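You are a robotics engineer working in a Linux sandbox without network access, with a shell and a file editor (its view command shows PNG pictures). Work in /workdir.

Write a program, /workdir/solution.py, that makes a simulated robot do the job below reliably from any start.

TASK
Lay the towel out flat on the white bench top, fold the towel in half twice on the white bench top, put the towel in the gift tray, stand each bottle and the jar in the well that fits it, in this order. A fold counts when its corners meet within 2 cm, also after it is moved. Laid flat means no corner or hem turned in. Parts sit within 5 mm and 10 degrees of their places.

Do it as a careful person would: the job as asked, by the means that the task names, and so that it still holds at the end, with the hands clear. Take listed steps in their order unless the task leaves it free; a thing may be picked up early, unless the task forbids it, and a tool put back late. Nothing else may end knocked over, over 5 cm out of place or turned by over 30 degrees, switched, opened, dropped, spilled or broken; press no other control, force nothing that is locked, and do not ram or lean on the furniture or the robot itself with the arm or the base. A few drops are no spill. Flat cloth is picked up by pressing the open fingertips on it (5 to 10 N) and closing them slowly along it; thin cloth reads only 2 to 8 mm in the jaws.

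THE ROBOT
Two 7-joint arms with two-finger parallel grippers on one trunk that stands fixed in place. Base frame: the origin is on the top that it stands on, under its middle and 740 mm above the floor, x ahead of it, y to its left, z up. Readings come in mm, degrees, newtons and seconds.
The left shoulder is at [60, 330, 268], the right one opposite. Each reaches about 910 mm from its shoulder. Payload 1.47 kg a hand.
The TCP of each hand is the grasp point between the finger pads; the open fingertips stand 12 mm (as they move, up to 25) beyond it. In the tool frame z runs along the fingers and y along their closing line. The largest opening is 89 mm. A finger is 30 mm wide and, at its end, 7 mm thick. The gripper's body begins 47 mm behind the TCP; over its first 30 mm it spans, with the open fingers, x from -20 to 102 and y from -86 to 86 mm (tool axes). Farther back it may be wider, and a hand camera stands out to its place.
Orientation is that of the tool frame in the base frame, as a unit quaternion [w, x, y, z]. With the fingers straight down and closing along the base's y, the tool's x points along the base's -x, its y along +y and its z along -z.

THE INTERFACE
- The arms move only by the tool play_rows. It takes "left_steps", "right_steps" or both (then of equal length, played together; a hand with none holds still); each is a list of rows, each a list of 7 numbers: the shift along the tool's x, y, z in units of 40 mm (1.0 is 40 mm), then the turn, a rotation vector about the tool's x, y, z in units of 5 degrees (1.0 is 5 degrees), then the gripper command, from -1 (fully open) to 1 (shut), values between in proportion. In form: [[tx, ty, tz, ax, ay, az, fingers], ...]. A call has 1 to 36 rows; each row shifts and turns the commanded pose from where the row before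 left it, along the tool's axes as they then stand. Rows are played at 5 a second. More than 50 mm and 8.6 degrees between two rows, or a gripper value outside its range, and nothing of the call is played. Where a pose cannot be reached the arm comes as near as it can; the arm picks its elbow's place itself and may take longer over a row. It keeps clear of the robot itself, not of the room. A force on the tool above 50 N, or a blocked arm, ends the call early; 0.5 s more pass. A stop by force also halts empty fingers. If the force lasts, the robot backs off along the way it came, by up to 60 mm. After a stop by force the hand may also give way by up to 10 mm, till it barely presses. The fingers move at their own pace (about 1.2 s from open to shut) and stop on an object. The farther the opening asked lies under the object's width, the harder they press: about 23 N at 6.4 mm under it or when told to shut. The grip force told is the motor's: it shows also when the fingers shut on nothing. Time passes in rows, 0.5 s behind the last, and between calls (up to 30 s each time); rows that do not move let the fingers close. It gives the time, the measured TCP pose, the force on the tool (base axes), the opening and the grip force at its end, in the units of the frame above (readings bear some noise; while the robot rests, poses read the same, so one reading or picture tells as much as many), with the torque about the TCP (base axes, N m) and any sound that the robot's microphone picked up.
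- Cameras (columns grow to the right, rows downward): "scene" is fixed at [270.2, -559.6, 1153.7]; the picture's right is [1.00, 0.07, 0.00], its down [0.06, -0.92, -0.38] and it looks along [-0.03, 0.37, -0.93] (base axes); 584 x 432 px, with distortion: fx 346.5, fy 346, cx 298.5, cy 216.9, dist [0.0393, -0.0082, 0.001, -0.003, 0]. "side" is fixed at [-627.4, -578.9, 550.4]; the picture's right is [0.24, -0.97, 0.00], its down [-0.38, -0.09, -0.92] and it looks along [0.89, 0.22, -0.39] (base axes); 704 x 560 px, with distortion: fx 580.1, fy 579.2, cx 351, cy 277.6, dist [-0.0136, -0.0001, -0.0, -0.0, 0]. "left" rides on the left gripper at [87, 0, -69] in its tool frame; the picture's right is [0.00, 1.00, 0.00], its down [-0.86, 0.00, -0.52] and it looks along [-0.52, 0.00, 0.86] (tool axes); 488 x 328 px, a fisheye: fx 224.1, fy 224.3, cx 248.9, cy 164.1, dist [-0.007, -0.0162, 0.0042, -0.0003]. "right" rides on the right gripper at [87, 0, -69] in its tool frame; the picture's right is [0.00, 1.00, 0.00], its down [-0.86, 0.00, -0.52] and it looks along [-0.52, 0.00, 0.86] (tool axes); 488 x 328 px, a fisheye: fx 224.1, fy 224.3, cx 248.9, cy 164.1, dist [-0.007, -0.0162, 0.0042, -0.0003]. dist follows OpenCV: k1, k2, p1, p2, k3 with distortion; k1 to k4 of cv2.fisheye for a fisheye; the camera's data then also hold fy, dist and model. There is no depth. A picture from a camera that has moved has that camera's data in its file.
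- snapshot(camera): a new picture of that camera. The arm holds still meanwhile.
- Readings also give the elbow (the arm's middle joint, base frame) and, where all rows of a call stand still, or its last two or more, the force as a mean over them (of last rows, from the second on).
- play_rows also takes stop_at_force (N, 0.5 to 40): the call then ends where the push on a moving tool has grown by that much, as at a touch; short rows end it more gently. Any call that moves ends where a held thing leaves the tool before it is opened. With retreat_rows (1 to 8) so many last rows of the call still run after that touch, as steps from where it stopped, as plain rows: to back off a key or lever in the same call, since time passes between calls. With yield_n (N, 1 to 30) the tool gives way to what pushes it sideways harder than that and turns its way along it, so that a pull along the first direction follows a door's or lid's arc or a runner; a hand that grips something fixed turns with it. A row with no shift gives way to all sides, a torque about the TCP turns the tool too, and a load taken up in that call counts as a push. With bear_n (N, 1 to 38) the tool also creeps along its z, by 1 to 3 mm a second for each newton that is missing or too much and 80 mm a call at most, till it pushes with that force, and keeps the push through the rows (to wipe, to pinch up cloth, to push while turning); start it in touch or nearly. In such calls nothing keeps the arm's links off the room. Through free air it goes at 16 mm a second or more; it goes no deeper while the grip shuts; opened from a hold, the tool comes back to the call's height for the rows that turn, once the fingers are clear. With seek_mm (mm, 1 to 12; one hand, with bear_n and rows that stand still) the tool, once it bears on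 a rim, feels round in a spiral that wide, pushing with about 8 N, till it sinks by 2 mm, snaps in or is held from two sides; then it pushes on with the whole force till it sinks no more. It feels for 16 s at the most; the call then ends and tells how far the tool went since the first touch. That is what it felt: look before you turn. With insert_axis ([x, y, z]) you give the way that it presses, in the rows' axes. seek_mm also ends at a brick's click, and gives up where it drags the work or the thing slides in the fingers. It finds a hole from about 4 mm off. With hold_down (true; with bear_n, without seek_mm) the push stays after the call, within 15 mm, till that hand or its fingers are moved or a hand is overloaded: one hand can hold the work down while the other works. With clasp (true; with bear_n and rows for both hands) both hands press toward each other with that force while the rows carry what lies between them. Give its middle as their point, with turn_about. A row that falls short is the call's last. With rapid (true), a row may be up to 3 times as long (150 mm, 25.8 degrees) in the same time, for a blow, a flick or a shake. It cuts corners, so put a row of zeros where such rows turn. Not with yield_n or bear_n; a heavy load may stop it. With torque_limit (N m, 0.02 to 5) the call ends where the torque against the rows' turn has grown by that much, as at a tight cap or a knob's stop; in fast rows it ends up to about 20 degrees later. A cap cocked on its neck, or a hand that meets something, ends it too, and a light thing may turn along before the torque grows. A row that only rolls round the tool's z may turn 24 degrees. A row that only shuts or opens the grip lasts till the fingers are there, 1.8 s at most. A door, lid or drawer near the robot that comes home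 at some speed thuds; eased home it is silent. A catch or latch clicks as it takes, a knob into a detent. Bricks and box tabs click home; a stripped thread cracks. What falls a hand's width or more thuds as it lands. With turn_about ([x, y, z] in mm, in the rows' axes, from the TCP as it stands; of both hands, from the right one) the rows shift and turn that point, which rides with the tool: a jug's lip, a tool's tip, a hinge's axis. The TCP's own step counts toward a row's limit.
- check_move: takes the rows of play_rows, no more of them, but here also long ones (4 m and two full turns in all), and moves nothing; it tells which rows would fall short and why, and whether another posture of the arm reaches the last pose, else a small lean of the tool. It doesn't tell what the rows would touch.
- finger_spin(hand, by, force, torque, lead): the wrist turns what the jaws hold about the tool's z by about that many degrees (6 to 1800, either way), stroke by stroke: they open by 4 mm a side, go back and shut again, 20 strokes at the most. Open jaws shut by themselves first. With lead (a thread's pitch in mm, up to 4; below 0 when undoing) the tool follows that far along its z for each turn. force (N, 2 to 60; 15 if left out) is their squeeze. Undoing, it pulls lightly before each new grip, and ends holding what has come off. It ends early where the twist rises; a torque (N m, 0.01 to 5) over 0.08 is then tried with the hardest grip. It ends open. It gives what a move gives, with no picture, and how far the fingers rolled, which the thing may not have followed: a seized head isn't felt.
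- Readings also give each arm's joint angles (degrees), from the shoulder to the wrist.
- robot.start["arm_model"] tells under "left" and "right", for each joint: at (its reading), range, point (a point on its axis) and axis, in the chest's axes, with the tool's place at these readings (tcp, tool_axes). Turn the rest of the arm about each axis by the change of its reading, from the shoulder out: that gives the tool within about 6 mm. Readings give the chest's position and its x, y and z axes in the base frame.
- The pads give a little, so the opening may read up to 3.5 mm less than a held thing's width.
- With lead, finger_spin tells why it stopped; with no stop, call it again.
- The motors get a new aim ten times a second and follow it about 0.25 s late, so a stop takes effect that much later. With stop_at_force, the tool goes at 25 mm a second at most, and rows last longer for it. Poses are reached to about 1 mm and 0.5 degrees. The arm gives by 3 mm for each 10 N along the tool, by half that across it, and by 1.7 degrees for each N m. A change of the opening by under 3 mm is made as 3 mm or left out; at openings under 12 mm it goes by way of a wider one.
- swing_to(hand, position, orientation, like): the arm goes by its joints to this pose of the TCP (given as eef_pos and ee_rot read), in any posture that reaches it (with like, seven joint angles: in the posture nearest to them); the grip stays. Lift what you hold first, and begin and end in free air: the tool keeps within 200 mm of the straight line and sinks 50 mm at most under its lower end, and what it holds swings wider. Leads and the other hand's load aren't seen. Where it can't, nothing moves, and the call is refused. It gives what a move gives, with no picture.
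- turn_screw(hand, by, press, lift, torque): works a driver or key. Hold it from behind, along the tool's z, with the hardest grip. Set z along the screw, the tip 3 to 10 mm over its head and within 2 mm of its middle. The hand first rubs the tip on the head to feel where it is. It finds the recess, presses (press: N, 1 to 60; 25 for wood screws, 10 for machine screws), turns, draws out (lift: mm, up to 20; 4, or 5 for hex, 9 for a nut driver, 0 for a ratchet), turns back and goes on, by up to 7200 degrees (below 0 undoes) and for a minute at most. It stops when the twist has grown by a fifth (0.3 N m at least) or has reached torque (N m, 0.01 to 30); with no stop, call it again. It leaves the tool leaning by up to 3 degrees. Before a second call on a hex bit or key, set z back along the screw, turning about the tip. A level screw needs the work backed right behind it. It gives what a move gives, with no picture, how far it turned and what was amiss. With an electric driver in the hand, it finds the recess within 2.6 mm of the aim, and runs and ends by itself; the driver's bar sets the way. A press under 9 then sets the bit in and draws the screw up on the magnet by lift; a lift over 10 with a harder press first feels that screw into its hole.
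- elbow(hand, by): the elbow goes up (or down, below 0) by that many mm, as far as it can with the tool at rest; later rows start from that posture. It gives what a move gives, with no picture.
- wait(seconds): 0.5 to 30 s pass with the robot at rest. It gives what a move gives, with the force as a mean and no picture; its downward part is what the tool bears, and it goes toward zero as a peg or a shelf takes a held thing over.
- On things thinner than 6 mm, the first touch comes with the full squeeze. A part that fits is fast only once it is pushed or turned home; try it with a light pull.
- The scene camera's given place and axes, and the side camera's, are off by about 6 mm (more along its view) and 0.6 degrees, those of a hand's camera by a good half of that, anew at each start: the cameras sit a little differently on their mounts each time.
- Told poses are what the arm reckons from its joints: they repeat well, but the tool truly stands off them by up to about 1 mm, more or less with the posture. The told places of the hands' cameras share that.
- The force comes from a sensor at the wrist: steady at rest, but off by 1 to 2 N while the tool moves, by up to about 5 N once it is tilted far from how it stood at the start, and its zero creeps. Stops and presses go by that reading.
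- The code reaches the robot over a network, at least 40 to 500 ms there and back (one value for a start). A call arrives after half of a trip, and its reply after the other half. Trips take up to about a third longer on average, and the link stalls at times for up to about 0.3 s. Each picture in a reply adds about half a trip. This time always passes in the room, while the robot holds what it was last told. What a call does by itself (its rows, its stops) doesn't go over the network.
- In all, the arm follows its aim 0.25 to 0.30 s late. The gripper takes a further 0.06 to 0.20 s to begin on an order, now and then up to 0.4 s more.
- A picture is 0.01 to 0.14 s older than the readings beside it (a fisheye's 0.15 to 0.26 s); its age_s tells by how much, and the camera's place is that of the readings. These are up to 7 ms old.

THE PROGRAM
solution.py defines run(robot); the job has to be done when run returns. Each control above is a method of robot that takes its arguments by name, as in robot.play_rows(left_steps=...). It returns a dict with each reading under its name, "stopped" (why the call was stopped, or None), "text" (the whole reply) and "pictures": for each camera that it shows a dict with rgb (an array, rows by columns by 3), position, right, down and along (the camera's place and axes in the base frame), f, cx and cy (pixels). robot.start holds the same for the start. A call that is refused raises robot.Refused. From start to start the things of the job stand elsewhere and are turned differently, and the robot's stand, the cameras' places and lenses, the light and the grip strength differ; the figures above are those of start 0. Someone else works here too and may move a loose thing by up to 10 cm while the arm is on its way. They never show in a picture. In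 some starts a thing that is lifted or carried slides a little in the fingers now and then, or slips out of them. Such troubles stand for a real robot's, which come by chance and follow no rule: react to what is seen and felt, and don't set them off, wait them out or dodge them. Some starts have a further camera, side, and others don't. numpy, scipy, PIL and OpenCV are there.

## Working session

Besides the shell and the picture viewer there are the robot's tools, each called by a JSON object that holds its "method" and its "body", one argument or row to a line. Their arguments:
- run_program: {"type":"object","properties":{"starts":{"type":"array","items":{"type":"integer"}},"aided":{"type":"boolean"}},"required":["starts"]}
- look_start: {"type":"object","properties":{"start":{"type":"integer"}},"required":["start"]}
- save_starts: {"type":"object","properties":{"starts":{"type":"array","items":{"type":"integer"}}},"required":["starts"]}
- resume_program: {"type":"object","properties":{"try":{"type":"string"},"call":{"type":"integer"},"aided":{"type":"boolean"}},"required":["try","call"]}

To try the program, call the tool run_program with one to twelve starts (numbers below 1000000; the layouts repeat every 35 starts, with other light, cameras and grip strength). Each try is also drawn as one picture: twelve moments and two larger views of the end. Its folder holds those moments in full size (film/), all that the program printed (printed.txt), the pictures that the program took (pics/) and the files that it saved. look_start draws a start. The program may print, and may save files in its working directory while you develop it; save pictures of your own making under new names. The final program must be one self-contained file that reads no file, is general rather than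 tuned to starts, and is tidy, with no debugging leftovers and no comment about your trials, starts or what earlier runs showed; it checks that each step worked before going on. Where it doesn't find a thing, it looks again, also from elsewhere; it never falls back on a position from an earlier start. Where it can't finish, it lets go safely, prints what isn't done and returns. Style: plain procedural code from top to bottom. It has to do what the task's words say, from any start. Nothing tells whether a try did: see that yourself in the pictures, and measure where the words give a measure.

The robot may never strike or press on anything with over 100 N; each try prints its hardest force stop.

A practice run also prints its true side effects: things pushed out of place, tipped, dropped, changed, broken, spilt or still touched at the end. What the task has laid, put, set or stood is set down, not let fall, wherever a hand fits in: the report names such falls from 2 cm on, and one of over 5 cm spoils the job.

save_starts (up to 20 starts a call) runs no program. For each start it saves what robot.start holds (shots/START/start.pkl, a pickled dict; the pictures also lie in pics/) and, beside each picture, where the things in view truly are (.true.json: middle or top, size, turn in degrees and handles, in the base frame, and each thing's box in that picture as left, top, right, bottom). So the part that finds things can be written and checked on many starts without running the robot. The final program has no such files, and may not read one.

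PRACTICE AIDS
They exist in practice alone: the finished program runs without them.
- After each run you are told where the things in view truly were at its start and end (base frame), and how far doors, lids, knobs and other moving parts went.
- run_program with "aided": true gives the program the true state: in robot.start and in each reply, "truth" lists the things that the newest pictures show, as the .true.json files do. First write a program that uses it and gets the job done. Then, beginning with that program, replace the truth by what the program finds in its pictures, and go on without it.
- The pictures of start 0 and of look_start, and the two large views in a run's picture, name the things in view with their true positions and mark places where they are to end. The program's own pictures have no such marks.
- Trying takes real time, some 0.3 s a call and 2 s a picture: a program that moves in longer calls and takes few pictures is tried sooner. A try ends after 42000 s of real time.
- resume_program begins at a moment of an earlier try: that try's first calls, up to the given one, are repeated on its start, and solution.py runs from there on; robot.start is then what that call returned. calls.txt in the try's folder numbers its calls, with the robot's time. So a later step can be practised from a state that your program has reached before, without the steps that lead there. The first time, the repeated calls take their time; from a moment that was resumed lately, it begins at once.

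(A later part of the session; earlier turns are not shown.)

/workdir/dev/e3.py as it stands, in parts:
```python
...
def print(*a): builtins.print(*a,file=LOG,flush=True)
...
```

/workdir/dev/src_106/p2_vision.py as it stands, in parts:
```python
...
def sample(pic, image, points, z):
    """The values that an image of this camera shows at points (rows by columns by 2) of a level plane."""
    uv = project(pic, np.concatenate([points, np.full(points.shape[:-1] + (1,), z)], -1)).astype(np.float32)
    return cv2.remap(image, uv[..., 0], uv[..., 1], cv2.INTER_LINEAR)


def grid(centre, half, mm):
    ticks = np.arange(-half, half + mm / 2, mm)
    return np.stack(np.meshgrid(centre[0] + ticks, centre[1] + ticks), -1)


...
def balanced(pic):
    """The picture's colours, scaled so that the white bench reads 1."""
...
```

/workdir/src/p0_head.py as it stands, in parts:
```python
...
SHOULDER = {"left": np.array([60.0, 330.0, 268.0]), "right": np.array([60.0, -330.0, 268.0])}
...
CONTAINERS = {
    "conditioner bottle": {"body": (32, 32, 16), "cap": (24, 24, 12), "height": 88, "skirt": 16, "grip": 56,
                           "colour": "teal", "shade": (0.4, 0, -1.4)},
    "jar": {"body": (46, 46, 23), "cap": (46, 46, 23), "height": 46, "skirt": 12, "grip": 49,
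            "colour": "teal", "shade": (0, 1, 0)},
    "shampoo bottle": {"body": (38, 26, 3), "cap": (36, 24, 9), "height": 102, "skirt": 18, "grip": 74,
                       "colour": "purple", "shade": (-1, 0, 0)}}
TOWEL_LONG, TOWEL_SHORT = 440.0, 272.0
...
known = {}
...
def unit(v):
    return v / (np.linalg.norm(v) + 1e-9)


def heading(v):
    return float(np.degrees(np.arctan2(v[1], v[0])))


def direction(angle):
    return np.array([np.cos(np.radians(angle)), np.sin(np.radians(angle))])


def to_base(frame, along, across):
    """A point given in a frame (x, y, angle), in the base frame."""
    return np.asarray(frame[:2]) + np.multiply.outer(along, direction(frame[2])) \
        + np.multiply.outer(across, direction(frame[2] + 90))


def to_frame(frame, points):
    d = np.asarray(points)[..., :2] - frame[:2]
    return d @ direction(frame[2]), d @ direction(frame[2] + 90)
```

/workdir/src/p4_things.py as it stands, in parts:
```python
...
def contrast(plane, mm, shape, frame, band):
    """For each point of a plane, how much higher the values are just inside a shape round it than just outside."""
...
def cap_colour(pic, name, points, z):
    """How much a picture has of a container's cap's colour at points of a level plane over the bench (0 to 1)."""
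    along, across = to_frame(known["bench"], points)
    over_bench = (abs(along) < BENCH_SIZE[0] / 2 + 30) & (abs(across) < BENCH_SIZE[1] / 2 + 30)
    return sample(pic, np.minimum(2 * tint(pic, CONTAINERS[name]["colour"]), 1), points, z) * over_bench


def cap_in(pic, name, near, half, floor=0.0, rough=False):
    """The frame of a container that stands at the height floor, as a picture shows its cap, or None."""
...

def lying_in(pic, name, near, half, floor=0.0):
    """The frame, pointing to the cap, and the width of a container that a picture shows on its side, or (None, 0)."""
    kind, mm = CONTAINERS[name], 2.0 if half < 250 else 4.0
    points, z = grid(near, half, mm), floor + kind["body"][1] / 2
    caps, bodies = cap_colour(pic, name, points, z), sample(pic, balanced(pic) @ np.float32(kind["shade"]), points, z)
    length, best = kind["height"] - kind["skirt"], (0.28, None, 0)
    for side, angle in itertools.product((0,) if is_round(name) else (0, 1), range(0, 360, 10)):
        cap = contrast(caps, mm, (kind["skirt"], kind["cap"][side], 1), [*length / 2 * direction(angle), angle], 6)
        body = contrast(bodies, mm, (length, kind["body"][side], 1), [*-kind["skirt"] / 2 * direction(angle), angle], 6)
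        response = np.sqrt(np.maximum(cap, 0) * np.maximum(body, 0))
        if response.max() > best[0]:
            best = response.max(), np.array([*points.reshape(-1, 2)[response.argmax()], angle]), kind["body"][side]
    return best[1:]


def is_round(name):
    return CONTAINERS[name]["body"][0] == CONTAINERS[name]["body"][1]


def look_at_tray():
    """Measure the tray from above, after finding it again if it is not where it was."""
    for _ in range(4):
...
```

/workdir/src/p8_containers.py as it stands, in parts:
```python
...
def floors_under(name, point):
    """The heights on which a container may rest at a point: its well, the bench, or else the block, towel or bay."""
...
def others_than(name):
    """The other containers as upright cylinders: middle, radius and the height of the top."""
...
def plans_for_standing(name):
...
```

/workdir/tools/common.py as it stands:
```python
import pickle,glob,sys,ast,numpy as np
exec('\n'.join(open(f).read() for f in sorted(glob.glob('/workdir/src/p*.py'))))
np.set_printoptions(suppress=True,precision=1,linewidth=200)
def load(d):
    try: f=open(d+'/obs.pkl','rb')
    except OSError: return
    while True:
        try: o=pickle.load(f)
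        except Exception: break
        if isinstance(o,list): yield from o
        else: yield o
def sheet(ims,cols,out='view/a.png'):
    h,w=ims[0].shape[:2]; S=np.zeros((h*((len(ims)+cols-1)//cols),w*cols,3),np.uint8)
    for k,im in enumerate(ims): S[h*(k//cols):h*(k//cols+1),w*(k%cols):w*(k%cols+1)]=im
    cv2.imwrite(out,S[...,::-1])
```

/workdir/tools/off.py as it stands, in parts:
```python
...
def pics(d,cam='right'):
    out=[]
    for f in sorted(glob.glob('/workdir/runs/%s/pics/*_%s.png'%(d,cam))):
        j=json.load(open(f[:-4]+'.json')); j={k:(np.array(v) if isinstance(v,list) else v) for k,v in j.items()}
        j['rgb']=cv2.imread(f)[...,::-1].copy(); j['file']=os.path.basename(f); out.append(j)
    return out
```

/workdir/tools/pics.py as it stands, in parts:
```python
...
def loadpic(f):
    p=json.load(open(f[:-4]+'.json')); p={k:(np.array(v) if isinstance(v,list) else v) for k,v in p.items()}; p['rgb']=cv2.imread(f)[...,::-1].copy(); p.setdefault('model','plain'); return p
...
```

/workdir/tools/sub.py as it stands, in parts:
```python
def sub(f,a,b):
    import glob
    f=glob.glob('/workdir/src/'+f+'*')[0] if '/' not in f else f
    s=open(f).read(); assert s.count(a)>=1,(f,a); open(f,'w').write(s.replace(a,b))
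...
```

View /workdir/view/a.png

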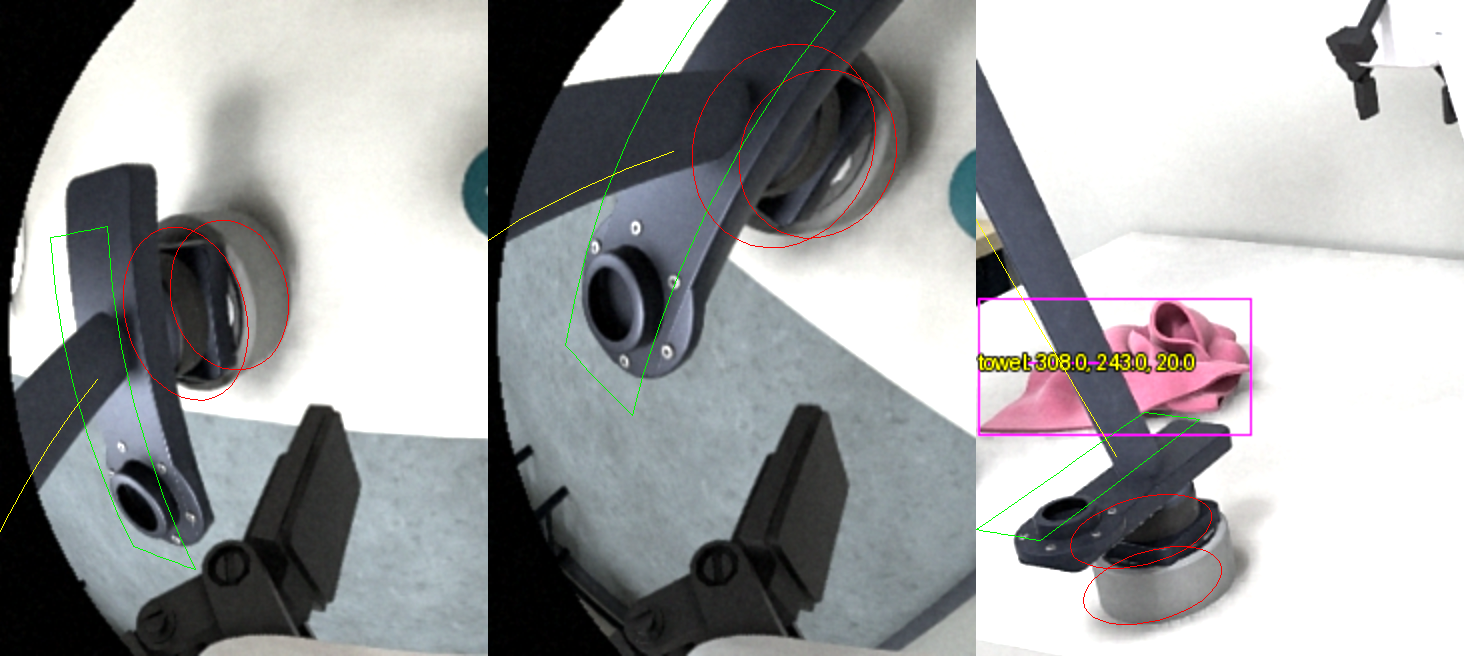

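```bash
cd /workdir && nproc; cat > tools/cover.py <<'P'
# cover.py N: share of displaced containers with no plan
exec(open('/workdir/tools/common.py').read())
import json,multiprocessing as mp,time
TN={"shampoo bottle":'small shampoo bottle',"conditioner bottle":'round conditioner bottle',"jar":'small mask jar'}
def setup(l):
    T={}
    for f in glob.glob(f'/workdir/shots/{l}/pics/*.true.json'):
        for t in json.load(open(f))['things']: T[t['name']]=t
    b=T['white bench top']; known.clear(); known.update(places={},bench=np.array([*b['top'][:2],b['yaw']+90]))
    known['tray']=np.array([*to_base(known['bench'],40,-350),b['yaw']+90])
    known['wells']={"conditioner bottle":(140,67),"shampoo bottle":(140,6),"jar":(140,-63)}
    known['containers']={n:{'frame':np.array([*T[t]['centre'][:2],T[t]['yaw']]),'floor':0.0,'lying':0} for n,t in TN.items() if t in T}
def free(name,p):
    r=CONTAINERS[name]['body'][0]/2+15
    a,c=to_frame(known['bench'],p); 
    if abs(a)>400-r or abs(c)>640-r: return False
    a,c=to_frame(known['tray'],p)
    if abs(a)<175+r and abs(c)<102.5+r: return False
    if np.linalg.norm(p-SHOULDER['right'][:2])<65+r or np.hypot(max(p[0]-70,0),p[1])<50+r: return False
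    return all(np.linalg.norm(p-m)>rad+r for m,rad,_ in others_than(name))
def job(l):
    setup(l); rng=np.random.default_rng(l); out=[]
    for name in list(known['containers']):
        f0=known['containers'][name]['frame'].copy(); n=0
        while n<N:
            p=f0[:2]+rng.uniform(40,100)*direction(rng.uniform(0,360))
            if not free(name,p): continue
            n+=1; keep=known['containers']
            known['containers']={name:{'frame':np.array([*p,f0[2]]),'floor':0.0,'lying':0}}
            m=max(q['margin'] for q in plans_for_standing(name)); known['containers']=keep
            out.append((l,name[:3],int(p[0]),int(p[1]),int(m)))
    return out
if __name__=='__main__':
    N=int(sys.argv[1]); t0=time.time()
    with mp.Pool() as P: R=sum(P.map(job,range(35)),[])
    bad=[r for r in R if r[4]<=-5]; print(len(R),len(bad),time.time()-t0); print(bad)
P
OMP_NUM_THREADS=1 python3 tools/cover.py 8
```

```text
2
840 1 133.54051089286804
[(6, 'jar', -7, -243, -15)]
```

```bash
cd /workdir && cat > tools/covmap.py <<'P'
exec(open('/workdir/tools/cover.py').read().split("if __name__")[0])
def best(a):
    l,name,x,y=a; setup(l); p=np.array([x,y],float); known['containers']={name:{'frame':np.array([x,y,0.]),'floor':0.0,'lying':0}}
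    r=CONTAINERS[name]['body'][0]/2+3; a,c=to_frame(known['tray'],p)
    if abs(a)<175+r and abs(c)<102.5+r or np.linalg.norm(p-SHOULDER['right'][:2])<65+r or np.hypot(*p)<50+r or abs(to_frame(known['bench'],p)[1])>640: return None
    return max(q['margin'] for q in plans_for_standing(name))
if __name__=='__main__':
    l=int(sys.argv[1]); name=[n for n in CONTAINERS if n.startswith(sys.argv[2])][0]; ys=range(int(sys.argv[3]),int(sys.argv[4]),-20)
    print('    ',*['%4d'%y for y in ys])
    with mp.Pool() as P:
        for x in range(180,-61,-20):
            print('%4d'%x,*['   .' if m is None else '%4d'%m for m in P.map(best,[(l,name,x,y) for y in ys])])
P
OMP_NUM_THREADS=1 python3 tools/covmap.py 6 jar -60 -490; OMP_NUM_THREADS=1 python3 tools/covmap.py 0 jar -380 -640; python3 - <<'P'
exec(open('/workdir/tools/cover.py').read().split("if __name__")[0])
for l in range(35):
    setup(l); print(l,np.int32(np.round(known['tray'])).tolist(),[(n[0],*np.int32(c['frame'][:2]).tolist()) for n,c in known['containers'].items()])
P
```

```text
      -60  -80 -100 -120 -140 -160 -180 -200 -220 -240 -260 -280 -300 -320 -340 -360 -380 -400 -420 -440 -460 -480
 180   86    .    .    .    .    .    .    .    .    .    .    .    .    .   21   26   30   41   49   64   69   72
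 160   76    .    .    .    .    .    .    .    .    .    .    .    .    .    1    7   13   23   36   50   49   61
 140   57   68   77   73   64   61   61   47   36   22    8   -2    .    .    .    .   -2    8   22   36   47   50
 120   40   50   59   63   54   48   57   43   27    9   -5    .    .    .    .    .    .   -5    9   27   31   31
 100   24   32   43   50   41   37   44   31   18    0    .    .    .    .    .    .    .    .    0   18   31   27
  80    5   15   22   36   36   28   28   17   13   -5    .    .    .    .    .    .    .    .   -5   13   21   21
  60   -6    0    8   24   24   17   14    7    3    .    .    .    .    .    .    .    .    .    .   13   21   14
  40    .  -12   -3   -3   12   16    9    0   -3  -14    .    .    .    .    .    .    .    .  -11   10   21   21
  20    .  -19  -17  -10    1    8    8   -1   -2  -17    .    .    .    .    .    .    .    .  -14    5   21   23
   0    .  -28  -27  -12   -8    2    7   -1   -4  -16  -30    .    .    .    .    .    .  -30  -12    7   21   30
 -20    .  -36  -27  -10  -11    0   15   -1   -2  -12  -32  -50    .    .    .    .  -50  -32  -12    7   21   30
 -40    .  -35  -24  -17  -10   -2    4   -2   -3  -12  -28  -48  -68  -88  -88  -68  -48  -28   -8   11   21   30
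 -60   -6  -38  -26  -16   -8   -4    0   -1   -4  -11  -28  -48  -66  -83  -83  -66  -48  -28   -8   12   22   30
     -380 -400 -420 -440 -460 -480 -500 -520 -540 -560 -580 -600 -620
 180    .    .    .    .    .    .    .    .  106  139  156  152  151
 160    .    .    .    .    .    .    .    .  100  135  152  152  147
 140   -2    8   22   36   47   61   66   76   96  135  142  146  145
 120    .   -5    9   27   43   61   80  100  120  130  140  138  139
 100    .    .    0   18   37   57   76   95  114  126  138  136  138
  80    .    .   -5   13   31   51   71   91  111  123  132  136  136
  60    .    .    .   13   32   52   72   92  112  122  130  134  136
  40    .    .  -11   10   31   51   71   91  111  123  130  136  136
  20    .    .  -14    5   26   48   69   90  111  123  130  136  138
   0    .  -30  -12    7   27   47   68   89  110  123  130  138  139
 -20  -50  -32  -12    7   28   49   70   90  111  123  130  146  145
 -40  -48  -28   -8   11   31   52   71   91  112  123  130  152  148
 -60  -48  -28   -8   12   32   51   71   92  111  123  130  154  154
0 [360, -400, 0] [('s', 58, -514), ('c', 222, -576), ('j', 341, -605)]
1 [360, -400, 0] [('s', 271, -600), ('c', 441, -579), ('j', 68, -519)]
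2 [310, -550, 0] [('s', 42, -653), ('c', 231, -705), ('j', 137, -794)]
3 [360, -400, 0] [('s', 244, -614), ('c', 480, -643), ('j', 76, -543)]
4 [360, -200, 0] [('s', 576, -286), ('c', 426, -450), ('j', 82, -226)]
5 [360, -200, 0] [('s', 394, -431), ('c', 429, -357), ('j', 273, -396)]
6 [360, -200, 0] [('s', 310, -354), ('c', 555, -405), ('j', 55, -176)]
7 [360, -300, 0] [('s', 201, -483), ('c', 301, -519), ('j', 462, -464)]
8 [360, -200, 0] [('s', 426, -423), ('c', 216, -357), ('j', 330, -387)]
9 [608, -382, 45] [('s', 752, -510), ('c', 701, -589), ('j', 515, -670)]
10 [360, -200, 0] [('s', 289, -393), ('c', 411, -377), ('j', 201, -412)]
11 [360, -300, 0] [('s', 166, -488), ('c', 333, -504), ('j', 202, -560)]
12 [360, -200, 0] [('s', 507, -384), ('c', 333, -428), ('j', 419, -396)]
13 [360, -150, 0] [('s', 461, -300), ('c', 383, -334), ('j', 310, -337)]
14 [360, -400, 0] [('s', 397, -570), ('c', 67, -482), ('j', 233, -616)]
15 [360, -250, 0] [('s', 276, -494), ('c', 497, -430), ('j', 240, -421)]
16 [360, -600, 0] [('s', 266, -814), ('c', 473, -796), ('j', 90, -712)]
17 [360, -200, 0] [('s', 336, -447), ('c', 307, -365), ('j', 216, -411)]
18 [360, -600, 0] [('s', 271, -837), ('c', 378, -819), ('j', 181, -782)]
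19 [360, -200, 0] [('s', 288, -354), ('c', 399, -403), ('j', 179, -388)]
20 [360, -400, 0] [('s', 126, -589), ('c', 527, -576), ('j', 317, -627)]
21 [260, -500, 0] [('s', 8, -563), ('c', 352, -741), ('j', 274, -709)]
22 [360, -200, 0] [('s', 460, -436), ('c', 212, -394), ('j', 288, -393)]
23 [360, -600, 0] [('s', 559, -755), ('c', 94, -728), ('j', 105, -637)]
24 [360, -300, 0] [('s', 337, -534), ('c', 471, -473), ('j', 149, -493)]
25 [360, -150, 0] [('s', 170, -321), ('c', 232, -297), ('j', 367, -337)]
26 [260, -500, 0] [('s', 235, -716), ('c', 358, -655), ('j', 66, -685)]
27 [360, -600, 0] [('s', 417, -817), ('c', 305, -801), ('j', 84, -781)]
28 [360, -600, 0] [('s', 65, -732), ('c', 322, -775), ('j', 143, -752)]
29 [360, -400, 0] [('s', 95, -541), ('c', 296, -552), ('j', 188, -565)]
30 [360, -300, 0] [('s', 253, -473), ('c', 371, -496), ('j', 131, -464)]
31 [360, -300, 0] [('s', 441, -450), ('c', 345, -471), ('j', 240, -525)]
32 [360, -400, 0] [('s', 127, -574), ('c', 277, -650), ('j', 398, -640)]
33 [360, -300, 0] [('s', 541, -470), ('c', 441, -453), ('j', 254, -494)]
34 [538, -311, 45] [('s', 737, -365), ('c', 623, -504), ('j', 381, -573)]
```

```bash
cd /workdir && cat > /tmp/j.py <<'P'
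exec(open('/workdir/tools/pics.py').read().split("if __name__")[0])
exec(open('/workdir/tools/cover.py').read().split("if __name__")[0])
setup(4); known['tray'][1]=-202
ims=[]
for n in (314,316,318,338,343,353,357,359,374,378,452,455):
    pic=loadpic('runs/111_start249/pics/%d_right.png'%n); p=pic['position'][:2]; fl=floors_under('jar',p)
    print(n,p,fl,'cap',cap_in(pic,'jar',p,200,fl[0]),'rough',cap_in(pic,'jar',p,200,fl[0],True),'lying',lying_in(pic,'jar',p,200,fl[0]))
    im=sample(pic,balanced(pic),grid(p,60,0.5),fl[0]+35)[:240,:240]; ims.append(np.ascontiguousarray(np.clip(im*200,0,255).astype(np.uint8).transpose(1,0,2)[::-1,::-1]))
sheet(ims,6)
P
python3 /tmp/j.py; python3 - <<'P'
exec(open('/workdir/tools/common.py').read())
import collections
TN={"shampoo bottle":'small shampoo bottle',"conditioner bottle":'round conditioner bottle',"jar":'small mask jar'}
for d in sorted(glob.glob('runs/08*')+glob.glob('runs/10*')):
    L=[]
    for o in load(d):
        if o['tag']=='cont':
            t=[t for t in o['all'] or [] if t['name']==TN[o['what']]]
            if t and t[0]['tilt']>5: L.append((o['what'][0],t[0]['tilt'],int(t[0]['centre'][2])))
    if L: print(d,dict(collections.Counter(L)))
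P
```

```text
314 [ 464.4 -232.4] [26.0, 7.0] cap None rough [ 456.4 -242.4    0. ] lying (None, 0)
316 [ 438.8 -242.4] [26.0, 7.0] cap None rough [ 456.8 -242.4    0. ] lying (array([ 436.8, -244.4,    0. ]), 46)
318 [ 439.8 -244.2] [26.0, 7.0] cap None rough [ 455.8 -242.2    0. ] lying (array([ 437.8, -244.2,    0. ]), 46)
338 [ 332.  -385.9] [0.0] cap None rough [ 322.  -397.9    0. ] lying (None, 0)
343 [ 321.6 -399.3] [0.0] cap None rough [ 321.6 -399.3    0. ] lying (None, 0)
353 [ 324.  -398.5] [0.0] cap None rough [ 324.  -398.5    0. ] lying (None, 0)
357 [ 320.7 -400.7] [0.0] cap None rough [ 322.7 -398.7    0. ] lying (None, 0)
359 [ 329.1 -380.2] [0.0] cap None rough [ 323.1 -398.2    0. ] lying (None, 0)
374 [ 322.7 -404.7] [0.0] cap None rough [ 320.7 -396.7    0. ] lying (None, 0)
378 [ 331.2 -384.4] [0.0] cap None rough [ 321.2 -396.4    0. ] lying (None, 0)
452 [ 323.2 -397.5] [0.0] cap None rough [ 323.2 -397.5    0. ] lying (None, 0)
455 [ 323.6 -385.7] [0.0] cap None rough [ 323.6 -395.7    0. ] lying (None, 0)
runs/081_start69 {('s', 90, 19): 3, ('c', 90, 16): 3}
runs/081_start70 {('c', 90, 16): 3}
runs/082_start60 {('c', 90, 16): 4, ('j', 90, 23): 2}
runs/083_start60 {('s', 131, 53): 2, ('s', 90, 19): 2}
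runs/084_start39 {('s', 90, 13): 54}
runs/084_start60 {('s', 90, 70): 2, ('s', 90, 19): 2}
runs/100_start44 {('j', 90, 23): 4}
runs/101_start37 {('s', 34, 62): 27, ('c', 10, 51): 63}
runs/101_start42 {('s', 90, 13): 3}
runs/101_start69 {('s', 36, 63): 25, ('c', 10, 51): 63}
runs/102_start0 {('c', 90, 16): 3, ('s', 90, 13): 7, ('s', 59, 51): 2, ('s', 90, 19): 4}
runs/102_start13 {('c', 90, 16): 5, ('j', 56, 36): 3, ('s', 90, 13): 3}
runs/102_start18 {('c', 90, 21): 30}
runs/102_start27 {('j', 56, 36): 5}
runs/102_start36 {('c', 90, 16): 3}
runs/102_start4 {('c', 90, 16): 3, ('j', 46, 36): 3, ('j', 90, 23): 2, ('s', 27, 63): 14}
runs/103_start37 {('c', 90, 16): 3, ('s', 90, 19): 2}
runs/104_start13 {('j', 35, 36): 3, ('j', 33, 36): 25}
runs/104_start18 {('c', 90, 42): 3, ('j', 41, 36): 3, ('j', 33, 36): 21}
runs/104_start27 {('c', 90, 42): 3, ('j', 45, 36): 4, ('j', 90, 23): 2}
runs/104_start36 {('c', 90, 21): 11, ('j', 43, 36): 4, ('j', 33, 36): 25}
runs/104_start4 {('c', 90, 16): 3, ('j', 48, 36): 10, ('s', 90, 18): 21}
runs/104_start44 {('c', 90, 42): 14, ('j', 39, 36): 3, ('j', 33, 36): 23}
runs/105_start13 {('j', 49, 36): 3, ('s', 90, 13): 4}
runs/105_start18 {('c', 90, 42): 3, ('j', 45, 36): 3, ('s', 107, 31): 3, ('s', 90, 13): 4}
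runs/105_start4 {('j', 48, 36): 3, ('s', 50, 54): 3, ('s', 90, 19): 2}
runs/105_start44 {('c', 90, 21): 36, ('j', 90, 23): 4, ('j', 39, 36): 3, ('s', 90, 13): 8}
runs/106_start113 {('s', 90, 13): 5}
runs/107_start169 {('s', 90, 13): 8}
runs/108_start163 {('c', 90, 16): 2}
runs/109_start163 {('c', 90, 21): 38, ('j', 39, 36): 3, ('j', 31, 36): 2, ('j', 41, 36): 2, ('s', 89, 36): 3}
```

View /workdir/view/a.png

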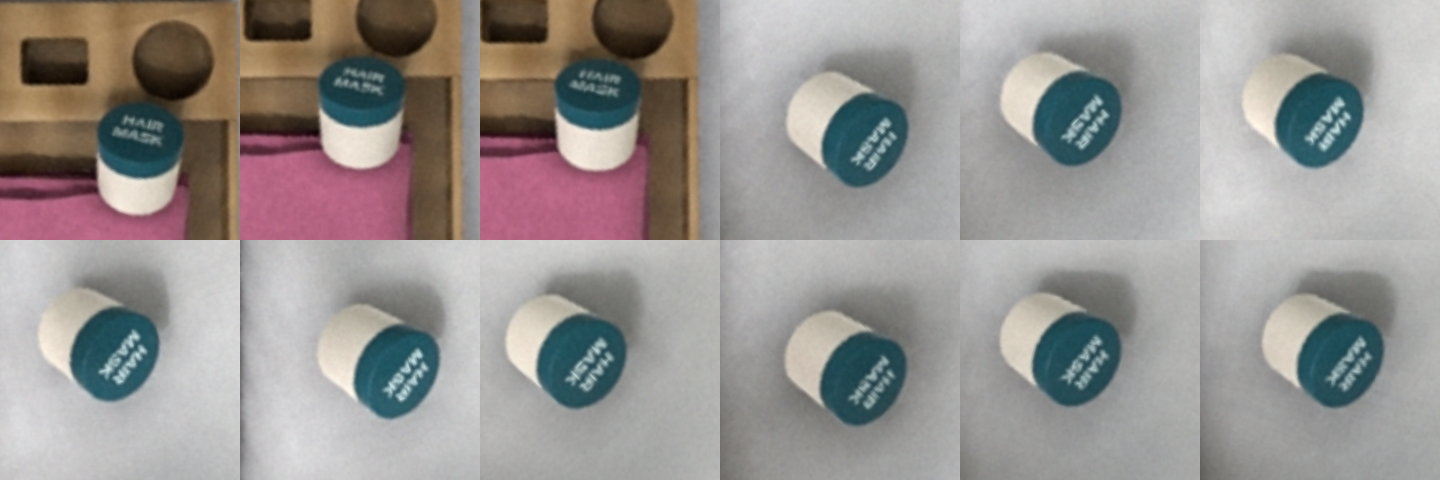

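```bash
cd /workdir && cp -r src dev/src_111 && cat tools/sub.py && cat > /tmp/e.py <<'P'
exec(open('/workdir/tools/sub.py').read())
s=open('src/p4_things.py').read()
a=s.index('def lying_in'); b=s.index('def is_round')
s=s[:a]+'''def lying_in(pic, name, near, half, floor=0.0):
    """The state of a container that a picture shows on its side or tilted, or None. Its frame points to its cap."""
    kind, mm = CONTAINERS[name], 2.0 if half < 250 else 4.0
    points, best = grid(near, half, mm), (0.28, None)
    for side, tilt in itertools.product((0,) if is_round(name) else (0, 1), kind["tilts"]):
        z = floor + kind["body"][1] / 2 + kind["height"] / 2 * np.cos(np.radians(tilt))
        caps = cap_colour(pic, name, points, z)
        bodies = sample(pic, balanced(pic) @ np.float32(kind["shade"]), points, z)
        thick = direction(tilt) @ [kind["cap"][side], kind["skirt"]]
        radius, length = direction(tilt) * [kind["cap"][side] / 2, kind["height"] - kind["skirt"]] + [1, 0]
        for angle in range(0, 360, 10):
            cap = contrast(caps, mm, (thick, kind["cap"][side], radius), [*length / 2 * direction(angle), angle], 6)
            body = contrast(bodies, mm, (length, kind["body"][side], 1), [*-thick / 2 * direction(angle), angle], 6)
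            response = np.sqrt(np.maximum(cap, 0) * np.maximum(body, 0))
            if response.max() > best[0]:
                frame = np.array([*points.reshape(-1, 2)[response.argmax()], angle])
                best = response.max(), {"frame": frame, "floor": floor, "lying": kind["body"][side], "tilt": tilt, "r": response.max()}
    return best[1]


'''+s[b:]
open('src/p4_things.py','w').write(s)
sub('p0','"shade": (0.4, 0, -1.4)}','"shade": (0.4, 0, -1.4), "tilts": (90,)}')
sub('p0','"shade": (0, 1, 0)}','"shade": (0, 1, 0), "tilts": (90, 70, 55, 40)}')
sub('p0','"shade": (-1, 0, 0)}','"shade": (-1, 0, 0), "tilts": (90,)}')
P
python3 /tmp/e.py; cat > tools/tilt.py <<'P'
exec(open('/workdir/tools/pics.py').read().split("if __name__")[0])
exec(open('/workdir/tools/cover.py').read().split("if __name__")[0])
def samples():
    S=[]
    for d in sorted(glob.glob('runs/08[2-4]*')+glob.glob('runs/10*')):
        if not os.path.exists(d+'/known.txt'): continue
        K=eval(open(d+'/known.txt').read()); seen={}
        for o in load(d):
            if o['tag']=='cont' and o['what']=='jar':
                t=[t for t in o['all'] or [] if t['name']==TN['jar']]
                t=t[0] if t else None; key=t and (t['tilt'],int(t['centre'][0]/5),int(np.linalg.norm(o['cam']['position'][:2]-t['centre'][:2])/25))
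                if key in seen: continue
                seen[key]=1; S.append((d[5:],o['cam'],t,np.array(K['tray']),np.array(K['bench'])))
    setup(4)
    for n in (314,316,318,338,343,359,378):
        S.append(('249_%d'%n,loadpic('runs/111_start249/pics/%d_right.png'%n),{'centre':[442,-243,45] if n<330 else [328,-388,31],'tilt':55 if n<330 else 45},known['tray'],known['bench']))
    return S
if __name__=='__main__':
    if not os.path.exists('/tmp/tilt.pkl'): pickle.dump(samples(),open('/tmp/tilt.pkl','wb'))
    S=pickle.load(open('/tmp/tilt.pkl','rb')); setup(4); print(len(S))
    if len(sys.argv)>1: exec(open(sys.argv[1]).read())
    def one(k):
        d,pic,t,tray,bench=S[k]; known.update(tray=tray,bench=bench); p=pic['position'][:2]
        return lying_in(pic,'jar',p,200,floors_under('jar',p)[0])
    with mp.Pool() as P: R=P.map(one,range(len(S)))
    for (d,pic,t,*_),r in zip(S,R):
        if r or t and t['tilt']>5: print(d,'true',t and t['tilt'],'off',t and int(np.linalg.norm(pic['position'][:2]-t['centre'][:2])),'->',r and (r['tilt'],t and np.int32(r['frame'][:2]-t['centre'][:2]).tolist(),int(r['frame'][2]),'%.2f'%r.get('r',0)))
P
OMP_NUM_THREADS=1 python3 tools/tilt.py
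```

```text
def sub(f,a,b):
    import glob
    f=glob.glob('/workdir/src/'+f+'*')[0] if '/' not in f else f
    s=open(f).read(); assert s.count(a)>=1,(f,a); open(f,'w').write(s.replace(a,b))
def between(f,a,b,new):
    import glob
    f=glob.glob('/workdir/src/'+f+'*')[0] if '/' not in f else f
    s=open(f).read(); i=s.index(a); j=s.index(b,i) if b else len(s); open(f,'w').write(s[:i]+new+s[j:])
248
082_start39 true 0 off 1 -> (70, [-19, 173], 350, '0.31')
082_start49 true 0 off 2 -> (70, [17, 164], 170, '0.30')
082_start54 true 0 off 3 -> (70, [-17, 173], 350, '0.35')
082_start57 true 0 off 1 -> (70, [-16, 173], 350, '0.35')
082_start60 true 0 off 0 -> (40, [-178, 54], 0, '0.33')
082_start60 true 90 off 4 -> (90, [0, -1], 260, '0.54')
082_start60 true 0 off 1 -> (40, [3, 10], 250, '0.32')
082_start61 true 0 off 2 -> (40, [2, 12], 260, '0.29')
082_start79 true 0 off 4 -> (40, [-4, 9], 300, '0.31')
082_start83 true 0 off 2 -> (70, [-17, 175], 350, '0.34')
083_start104 true 0 off 2 -> (40, [-6, 11], 300, '0.31')
083_start39 true 0 off 1 -> (40, [1, 11], 260, '0.34')
083_start56 true 0 off 2 -> (40, [1, 11], 260, '0.32')
083_start57 true 0 off 1 -> (70, [-15, 173], 350, '0.35')
083_start60 true 0 off 1 -> (40, [-179, 47], 340, '0.32')
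083_start60 true 0 off 0 -> (70, [-16, 172], 350, '0.37')
083_start61 true 0 off 2 -> (40, [4, 12], 260, '0.32')
084_start39 true 0 off 4 -> (40, [3, 11], 260, '0.34')
084_start48 true 0 off 3 -> (40, [8, 8], 230, '0.29')
084_start48 true 0 off 4 -> (40, [1, 11], 260, '0.35')
084_start60 true 0 off 0 -> (40, [-177, 54], 0, '0.33')
084_start60 true 0 off 2 -> (70, [18, 168], 170, '0.37')
100_start41 true 0 off 8 -> (40, [-10, 4], 340, '0.28')
100_start41 true 0 off 1 -> (70, [-14, 174], 350, '0.33')
100_start44 true 90 off 8 -> (90, [2, -1], 330, '0.42')
100_start44 true 90 off 2 -> (90, [1, 0], 110, '0.46')
100_start44 true 0 off 3 -> (40, [-5, 10], 300, '0.32')
101_start37 true 0 off 13 -> (40, [0, -12], 90, '0.47')
101_start37 true 0 off 0 -> (40, [2, 10], 260, '0.32')
101_start42 true 0 off 1 -> (70, [-17, 171], 350, '0.33')
101_start50 true 0 off 5 -> (40, [5, 10], 250, '0.34')
101_start51 true 0 off 3 -> (40, [2, 10], 260, '0.32')
101_start60 true 0 off 1 -> (70, [17, 164], 170, '0.35')
101_start69 true 0 off 3 -> (40, [-4, 10], 300, '0.34')
101_start69 true 0 off 1 -> (55, [-15, -3], 10, '0.28')
102_start0 true 0 off 4 -> (70, [18, 169], 190, '0.39')
102_start13 true 0 off 13 -> (40, [7, 9], 230, '0.28')
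102_start13 true 0 off 4 -> (40, [-11, 2], 350, '0.29')
102_start13 true 56 off 251 -> None
102_start13 true 56 off 15 -> (70, [-5, -2], 0, '0.39')
102_start13 true 0 off 4 -> (55, [0, -17], 90, '0.39')
102_start13 true 0 off 4 -> (40, [3, 12], 260, '0.34')
102_start27 true 56 off 432 -> None
102_start27 true 56 off 29 -> (40, [-9, -2], 170, '0.31')
102_start27 true 56 off 185 -> None
102_start27 true 56 off 15 -> (70, [3, -1], 180, '0.37')
102_start27 true 0 off 2 -> (40, [4, 10], 240, '0.29')
102_start27 true 0 off 1 -> (40, [1, 11], 260, '0.33')
102_start4 true 46 off 383 -> None
102_start4 true 46 off 18 -> (40, [3, 0], 350, '0.37')
102_start4 true 90 off 3 -> (90, [0, 0], 240, '0.54')
102_start4 true 0 off 1 -> (40, [1, 10], 260, '0.34')
103_start37 true 0 off 11 -> (40, [0, -12], 90, '0.47')
103_start44 true 0 off 92 -> (55, [-16, -4], 350, '0.30')
103_start56 true 0 off 4 -> (40, [6, 10], 230, '0.29')
103_start60 true 0 off 1 -> (40, [-179, 46], 340, '0.32')
103_start69 true 0 off 90 -> (70, [20, -10], 160, '0.29')
104_start13 true 0 off 14 -> (40, [7, 10], 230, '0.28')
104_start13 true 35 off 220 -> None
104_start13 true 35 off 136 -> (40, [-8, 4], 280, '0.38')
104_start13 true 33 off 141 -> (40, [-7, 3], 280, '0.38')
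104_start13 true 33 off 142 -> (40, [-9, 4], 280, '0.37')
104_start13 true 33 off 141 -> (40, [-8, 5], 280, '0.37')
104_start18 true 41 off 341 -> None
104_start18 true 41 off 141 -> (70, [-8, 7], 290, '0.43')
104_start18 true 33 off 138 -> (40, [-7, 2], 280, '0.38')
104_start18 true 33 off 138 -> (40, [-7, 2], 280, '0.38')
104_start18 true 33 off 137 -> (40, [-6, 5], 280, '0.40')
104_start18 true 33 off 136 -> (40, [-6, 4], 280, '0.39')
104_start27 true 0 off 2 -> (40, [6, 10], 240, '0.31')
104_start27 true 45 off 271 -> None
104_start27 true 45 off 9 -> (40, [4, -3], 10, '0.36')
104_start27 true 90 off 1 -> (90, [0, 0], 220, '0.49')
104_start27 true 0 off 16 -> (40, [-10, 3], 350, '0.29')
104_start27 true 0 off 134 -> (55, [-6, 18], 270, '0.29')
104_start36 true 43 off 433 -> None
104_start36 true 43 off 136 -> None
104_start36 true 43 off 10 -> None
104_start36 true 33 off 135 -> None
104_start36 true 33 off 136 -> (40, [-14, 5], 40, '0.29')
104_start36 true 33 off 138 -> None
104_start4 true 48 off 383 -> None
104_start4 true 48 off 3 -> (40, [-1, -2], 280, '0.43')
104_start4 true 48 off 177 -> None
104_start4 true 48 off 264 -> None
104_start44 true 39 off 460 -> None
104_start44 true 39 off 138 -> (40, [-8, -5], 330, '0.38')
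104_start44 true 33 off 138 -> (40, [-9, -3], 340, '0.37')
104_start44 true 33 off 139 -> (40, [-12, -4], 340, '0.37')
105_start13 true 0 off 14 -> (40, [6, 11], 240, '0.28')
105_start13 true 49 off 223 -> None
105_start13 true 49 off 15 -> (40, [-6, 0], 170, '0.30')
105_start13 true 0 off 3 -> (40, [2, 10], 260, '0.34')
105_start18 true 45 off 338 -> None
105_start18 true 45 off 15 -> (55, [3, 2], 260, '0.37')
105_start18 true 0 off 3 -> (40, [4, 10], 260, '0.33')
105_start4 true 48 off 383 -> None
105_start4 true 48 off 15 -> (40, [-4, 7], 70, '0.31')
105_start44 true 90 off 6 -> (90, [2, 1], 330, '0.51')
105_start44 true 90 off 4 -> (90, [0, 0], 110, '0.47')
105_start44 true 39 off 468 -> None
105_start44 true 39 off 4 -> (40, [0, 0], 230, '0.34')
106_start106 true 0 off 1 -> (70, [-16, 175], 350, '0.31')
106_start108 true 0 off 2 -> (55, [14, 169], 200, '0.34')
106_start110 true 0 off 2 -> (40, [3, 11], 260, '0.33')
106_start113 true 0 off 9 -> (55, [-149, 56], 290, '0.34')
106_start113 true 0 off 3 -> (55, [-11, 168], 350, '0.33')
106_start116 true 0 off 19 -> (40, [-9, -4], 30, '0.34')
106_start116 true 0 off 1 -> (55, [-13, 167], 350, '0.35')
106_start119 true 0 off 1 -> (70, [-15, 172], 350, '0.33')
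106_start123 true 0 off 0 -> (40, [3, 9], 260, '0.33')
106_start131 true 0 off 3 -> (40, [2, 10], 260, '0.32')
107_start144 true 0 off 7 -> (40, [-10, -1], 10, '0.28')
107_start144 true 0 off 5 -> (40, [4, 11], 250, '0.33')
107_start150 true 0 off 2 -> (40, [0, -13], 90, '0.49')
107_start150 true 0 off 3 -> (40, [2, 10], 260, '0.35')
107_start152 true 0 off 18 -> (70, [-107, -61], 100, '0.29')
107_start152 true 0 off 1 -> (70, [-17, 173], 350, '0.34')
107_start157 true 0 off 4 -> (70, [-17, 172], 350, '0.34')
107_start159 true 0 off 6 -> (70, [-16, 158], 350, '0.34')
107_start160 true 0 off 3 -> (70, [19, 166], 170, '0.35')
107_start162 true 0 off 2 -> (40, [2, 9], 260, '0.32')
107_start163 true 0 off 1 -> (40, [2, 11], 260, '0.34')
107_start164 true 0 off 4 -> (40, [3, 13], 260, '0.32')
107_start168 true 0 off 1 -> (40, [3, 10], 260, '0.31')
107_start169 true 0 off 12 -> (40, [6, 8], 230, '0.31')
107_start169 true 0 off 1 -> (70, [-19, 173], 350, '0.30')
107_start170 true 0 off 1 -> (40, [3, 12], 260, '0.34')
108_start163 true 0 off 1 -> (40, [1, 10], 260, '0.32')
109_start163 true 39 off 340 -> None
109_start163 true 39 off 18 -> (55, [-4, 0], 330, '0.35')
109_start163 true 31 off 7 -> (55, [-7, 0], 330, '0.29')
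109_start163 true 41 off 5 -> (55, [2, 4], 260, '0.36')
249_314 true 55 off 24 -> (55, [-1, 4], 350, '0.33')
249_316 true 55 off 3 -> (40, [4, -1], 10, '0.35')
249_318 true 55 off 2 -> (40, [5, -1], 10, '0.35')
249_338 true 45 off 4 -> (40, [-2, -3], 240, '0.34')
249_343 true 45 off 12 -> (40, [-2, -3], 240, '0.34')
249_359 true 45 off 7 -> (55, [1, 1], 240, '0.32')
249_378 true 45 off 4 -> (40, [-2, 0], 240, '0.34')
```

```bash
cd /workdir && cp dev/src_111/* src/ && cat > /tmp/k.py <<'P'
exec(open('/workdir/tools/tilt.py').read().split("\nif __name__")[0])
S=pickle.load(open('/tmp/tilt.pkl','rb')); setup(4); ims=[]; U=[]
for d,pic,t,tray,bench in S:
    known.update(tray=tray,bench=bench); p=pic['position'][:2]
    if not t or np.linalg.norm(p-t['centre'][:2])>32: continue
    fl=floors_under('jar',p)[0]; cap=cap_in(pic,'jar',p,30,fl+5,rough=True)
    if cap is None: print(d,t['tilt'],'no rough'); continue
    r,g,b=np.moveaxis(cv2.GaussianBlur(balanced(pic),(0,0),1),-1,0); cream=np.clip(12*np.minimum(r-b,g-0.85*r),0,1)
    around=grid(cap,50,1); off=cap[:2]-around; body=sample(pic,cream,around,fl+45)*(np.linalg.norm(off,axis=-1)<48)
    m=(off*body[...,None]).sum((0,1)); exact=any(cap_in(pic,'jar',p,200,f) is not None for f in floors_under('jar',p))
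    if t['tilt']>5 or not exact:
        print(d,t['tilt'],'exact',exact,'lying',lying_in(pic,'jar',p,60,fl)[1],'moment %.0f'%(np.linalg.norm(m)/1000),'%.0f'%heading(m))
        im=np.clip(sample(pic,balanced(pic),around,fl+45)*200,0,255).astype(np.uint8); cv2.line(im,(50,50),tuple(np.int32(50+45*unit(m))),(255,0,0),1)
        ims.append(np.vstack([im,np.repeat((body*255).astype(np.uint8)[...,None],3,2)]))
    else: U.append(int(np.linalg.norm(m)/1000))
print(sorted(U)); sheet(ims,14)
P
python3 /tmp/k.py
```

```text
082_start60 90 exact False lying 46 moment 41 -105
082_start65 0 exact False lying 0 moment 13 146
083_start48 0 exact False lying 0 moment 6 164
100_start44 90 no rough
100_start44 90 exact False lying 46 moment 37 112
101_start37 0 exact False lying 0 moment 9 166
101_start69 0 exact False lying 0 moment 8 -152
102_start13 56 no rough
102_start27 56 exact False lying 0 moment 22 171
102_start27 56 exact False lying 46 moment 27 174
102_start4 46 exact False lying 46 moment 13 0
102_start4 90 no rough
104_start27 45 exact False lying 0 moment 3 43
104_start27 90 no rough
104_start36 43 exact False lying 0 moment 19 121
104_start4 48 exact False lying 46 moment 23 -98
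105_start13 49 exact False lying 0 moment 22 172
105_start18 45 exact False lying 46 moment 13 -126
105_start4 48 exact False lying 0 moment 20 108
105_start4 0 exact False lying 0 moment 7 152
105_start44 90 no rough
105_start44 90 exact False lying 46 moment 36 107
105_start44 39 exact True lying 0 moment 20 -143
107_start159 0 exact False lying 0 moment 10 151
109_start163 39 exact True lying 0 moment 11 -17
109_start163 31 exact True lying 0 moment 5 -23
109_start163 41 exact False lying 0 moment 11 -133
109_start163 0 exact False lying 0 moment 7 158
249_314 55 no rough
249_316 55 exact False lying 46 moment 19 0
249_318 55 exact False lying 46 moment 18 -2
249_338 45 exact False lying 0 moment 25 -125
249_343 45 exact False lying 0 moment 22 -123
249_359 45 exact False lying 0 moment 26 -128
249_378 45 exact False lying 0 moment 27 -122
[0, 0, 0, 1, 1, 1, 1, 1, 1, 1, 2, 2, 2, 2, 2, 2, 2, 2, 2, 2, 2, 2, 2, 2, 2, 2, 2, 3, 3, 3, 3, 3, 3, 3, 4, 4, 4, 4, 4, 4, 4, 4, 4, 5, 5, 5, 5, 5, 5, 5, 5, 5, 5, 5, 5, 5, 5, 5, 5, 5, 5, 6, 6, 6, 6, 6, 6, 6, 6, 6, 6, 6, 7, 7, 7, 7, 7, 7, 7, 7, 7, 7, 7, 7, 7, 7, 7, 7, 7, 7, 7, 7, 8, 8, 8, 8, 8, 8, 8, 8, 8, 8, 8, 8, 8, 8, 8, 8, 8, 8, 8, 8, 8, 9, 9, 9, 9, 9, 9, 9, 9, 9, 9, 9, 9, 9, 9, 9, 9, 9, 9, 9, 9, 9, 9, 10, 10, 10, 10, 10, 10, 10, 10, 10, 10, 11, 11, 11, 11, 11, 11, 12, 12, 12, 12, 13, 13, 13, 13, 13, 14, 14]
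```

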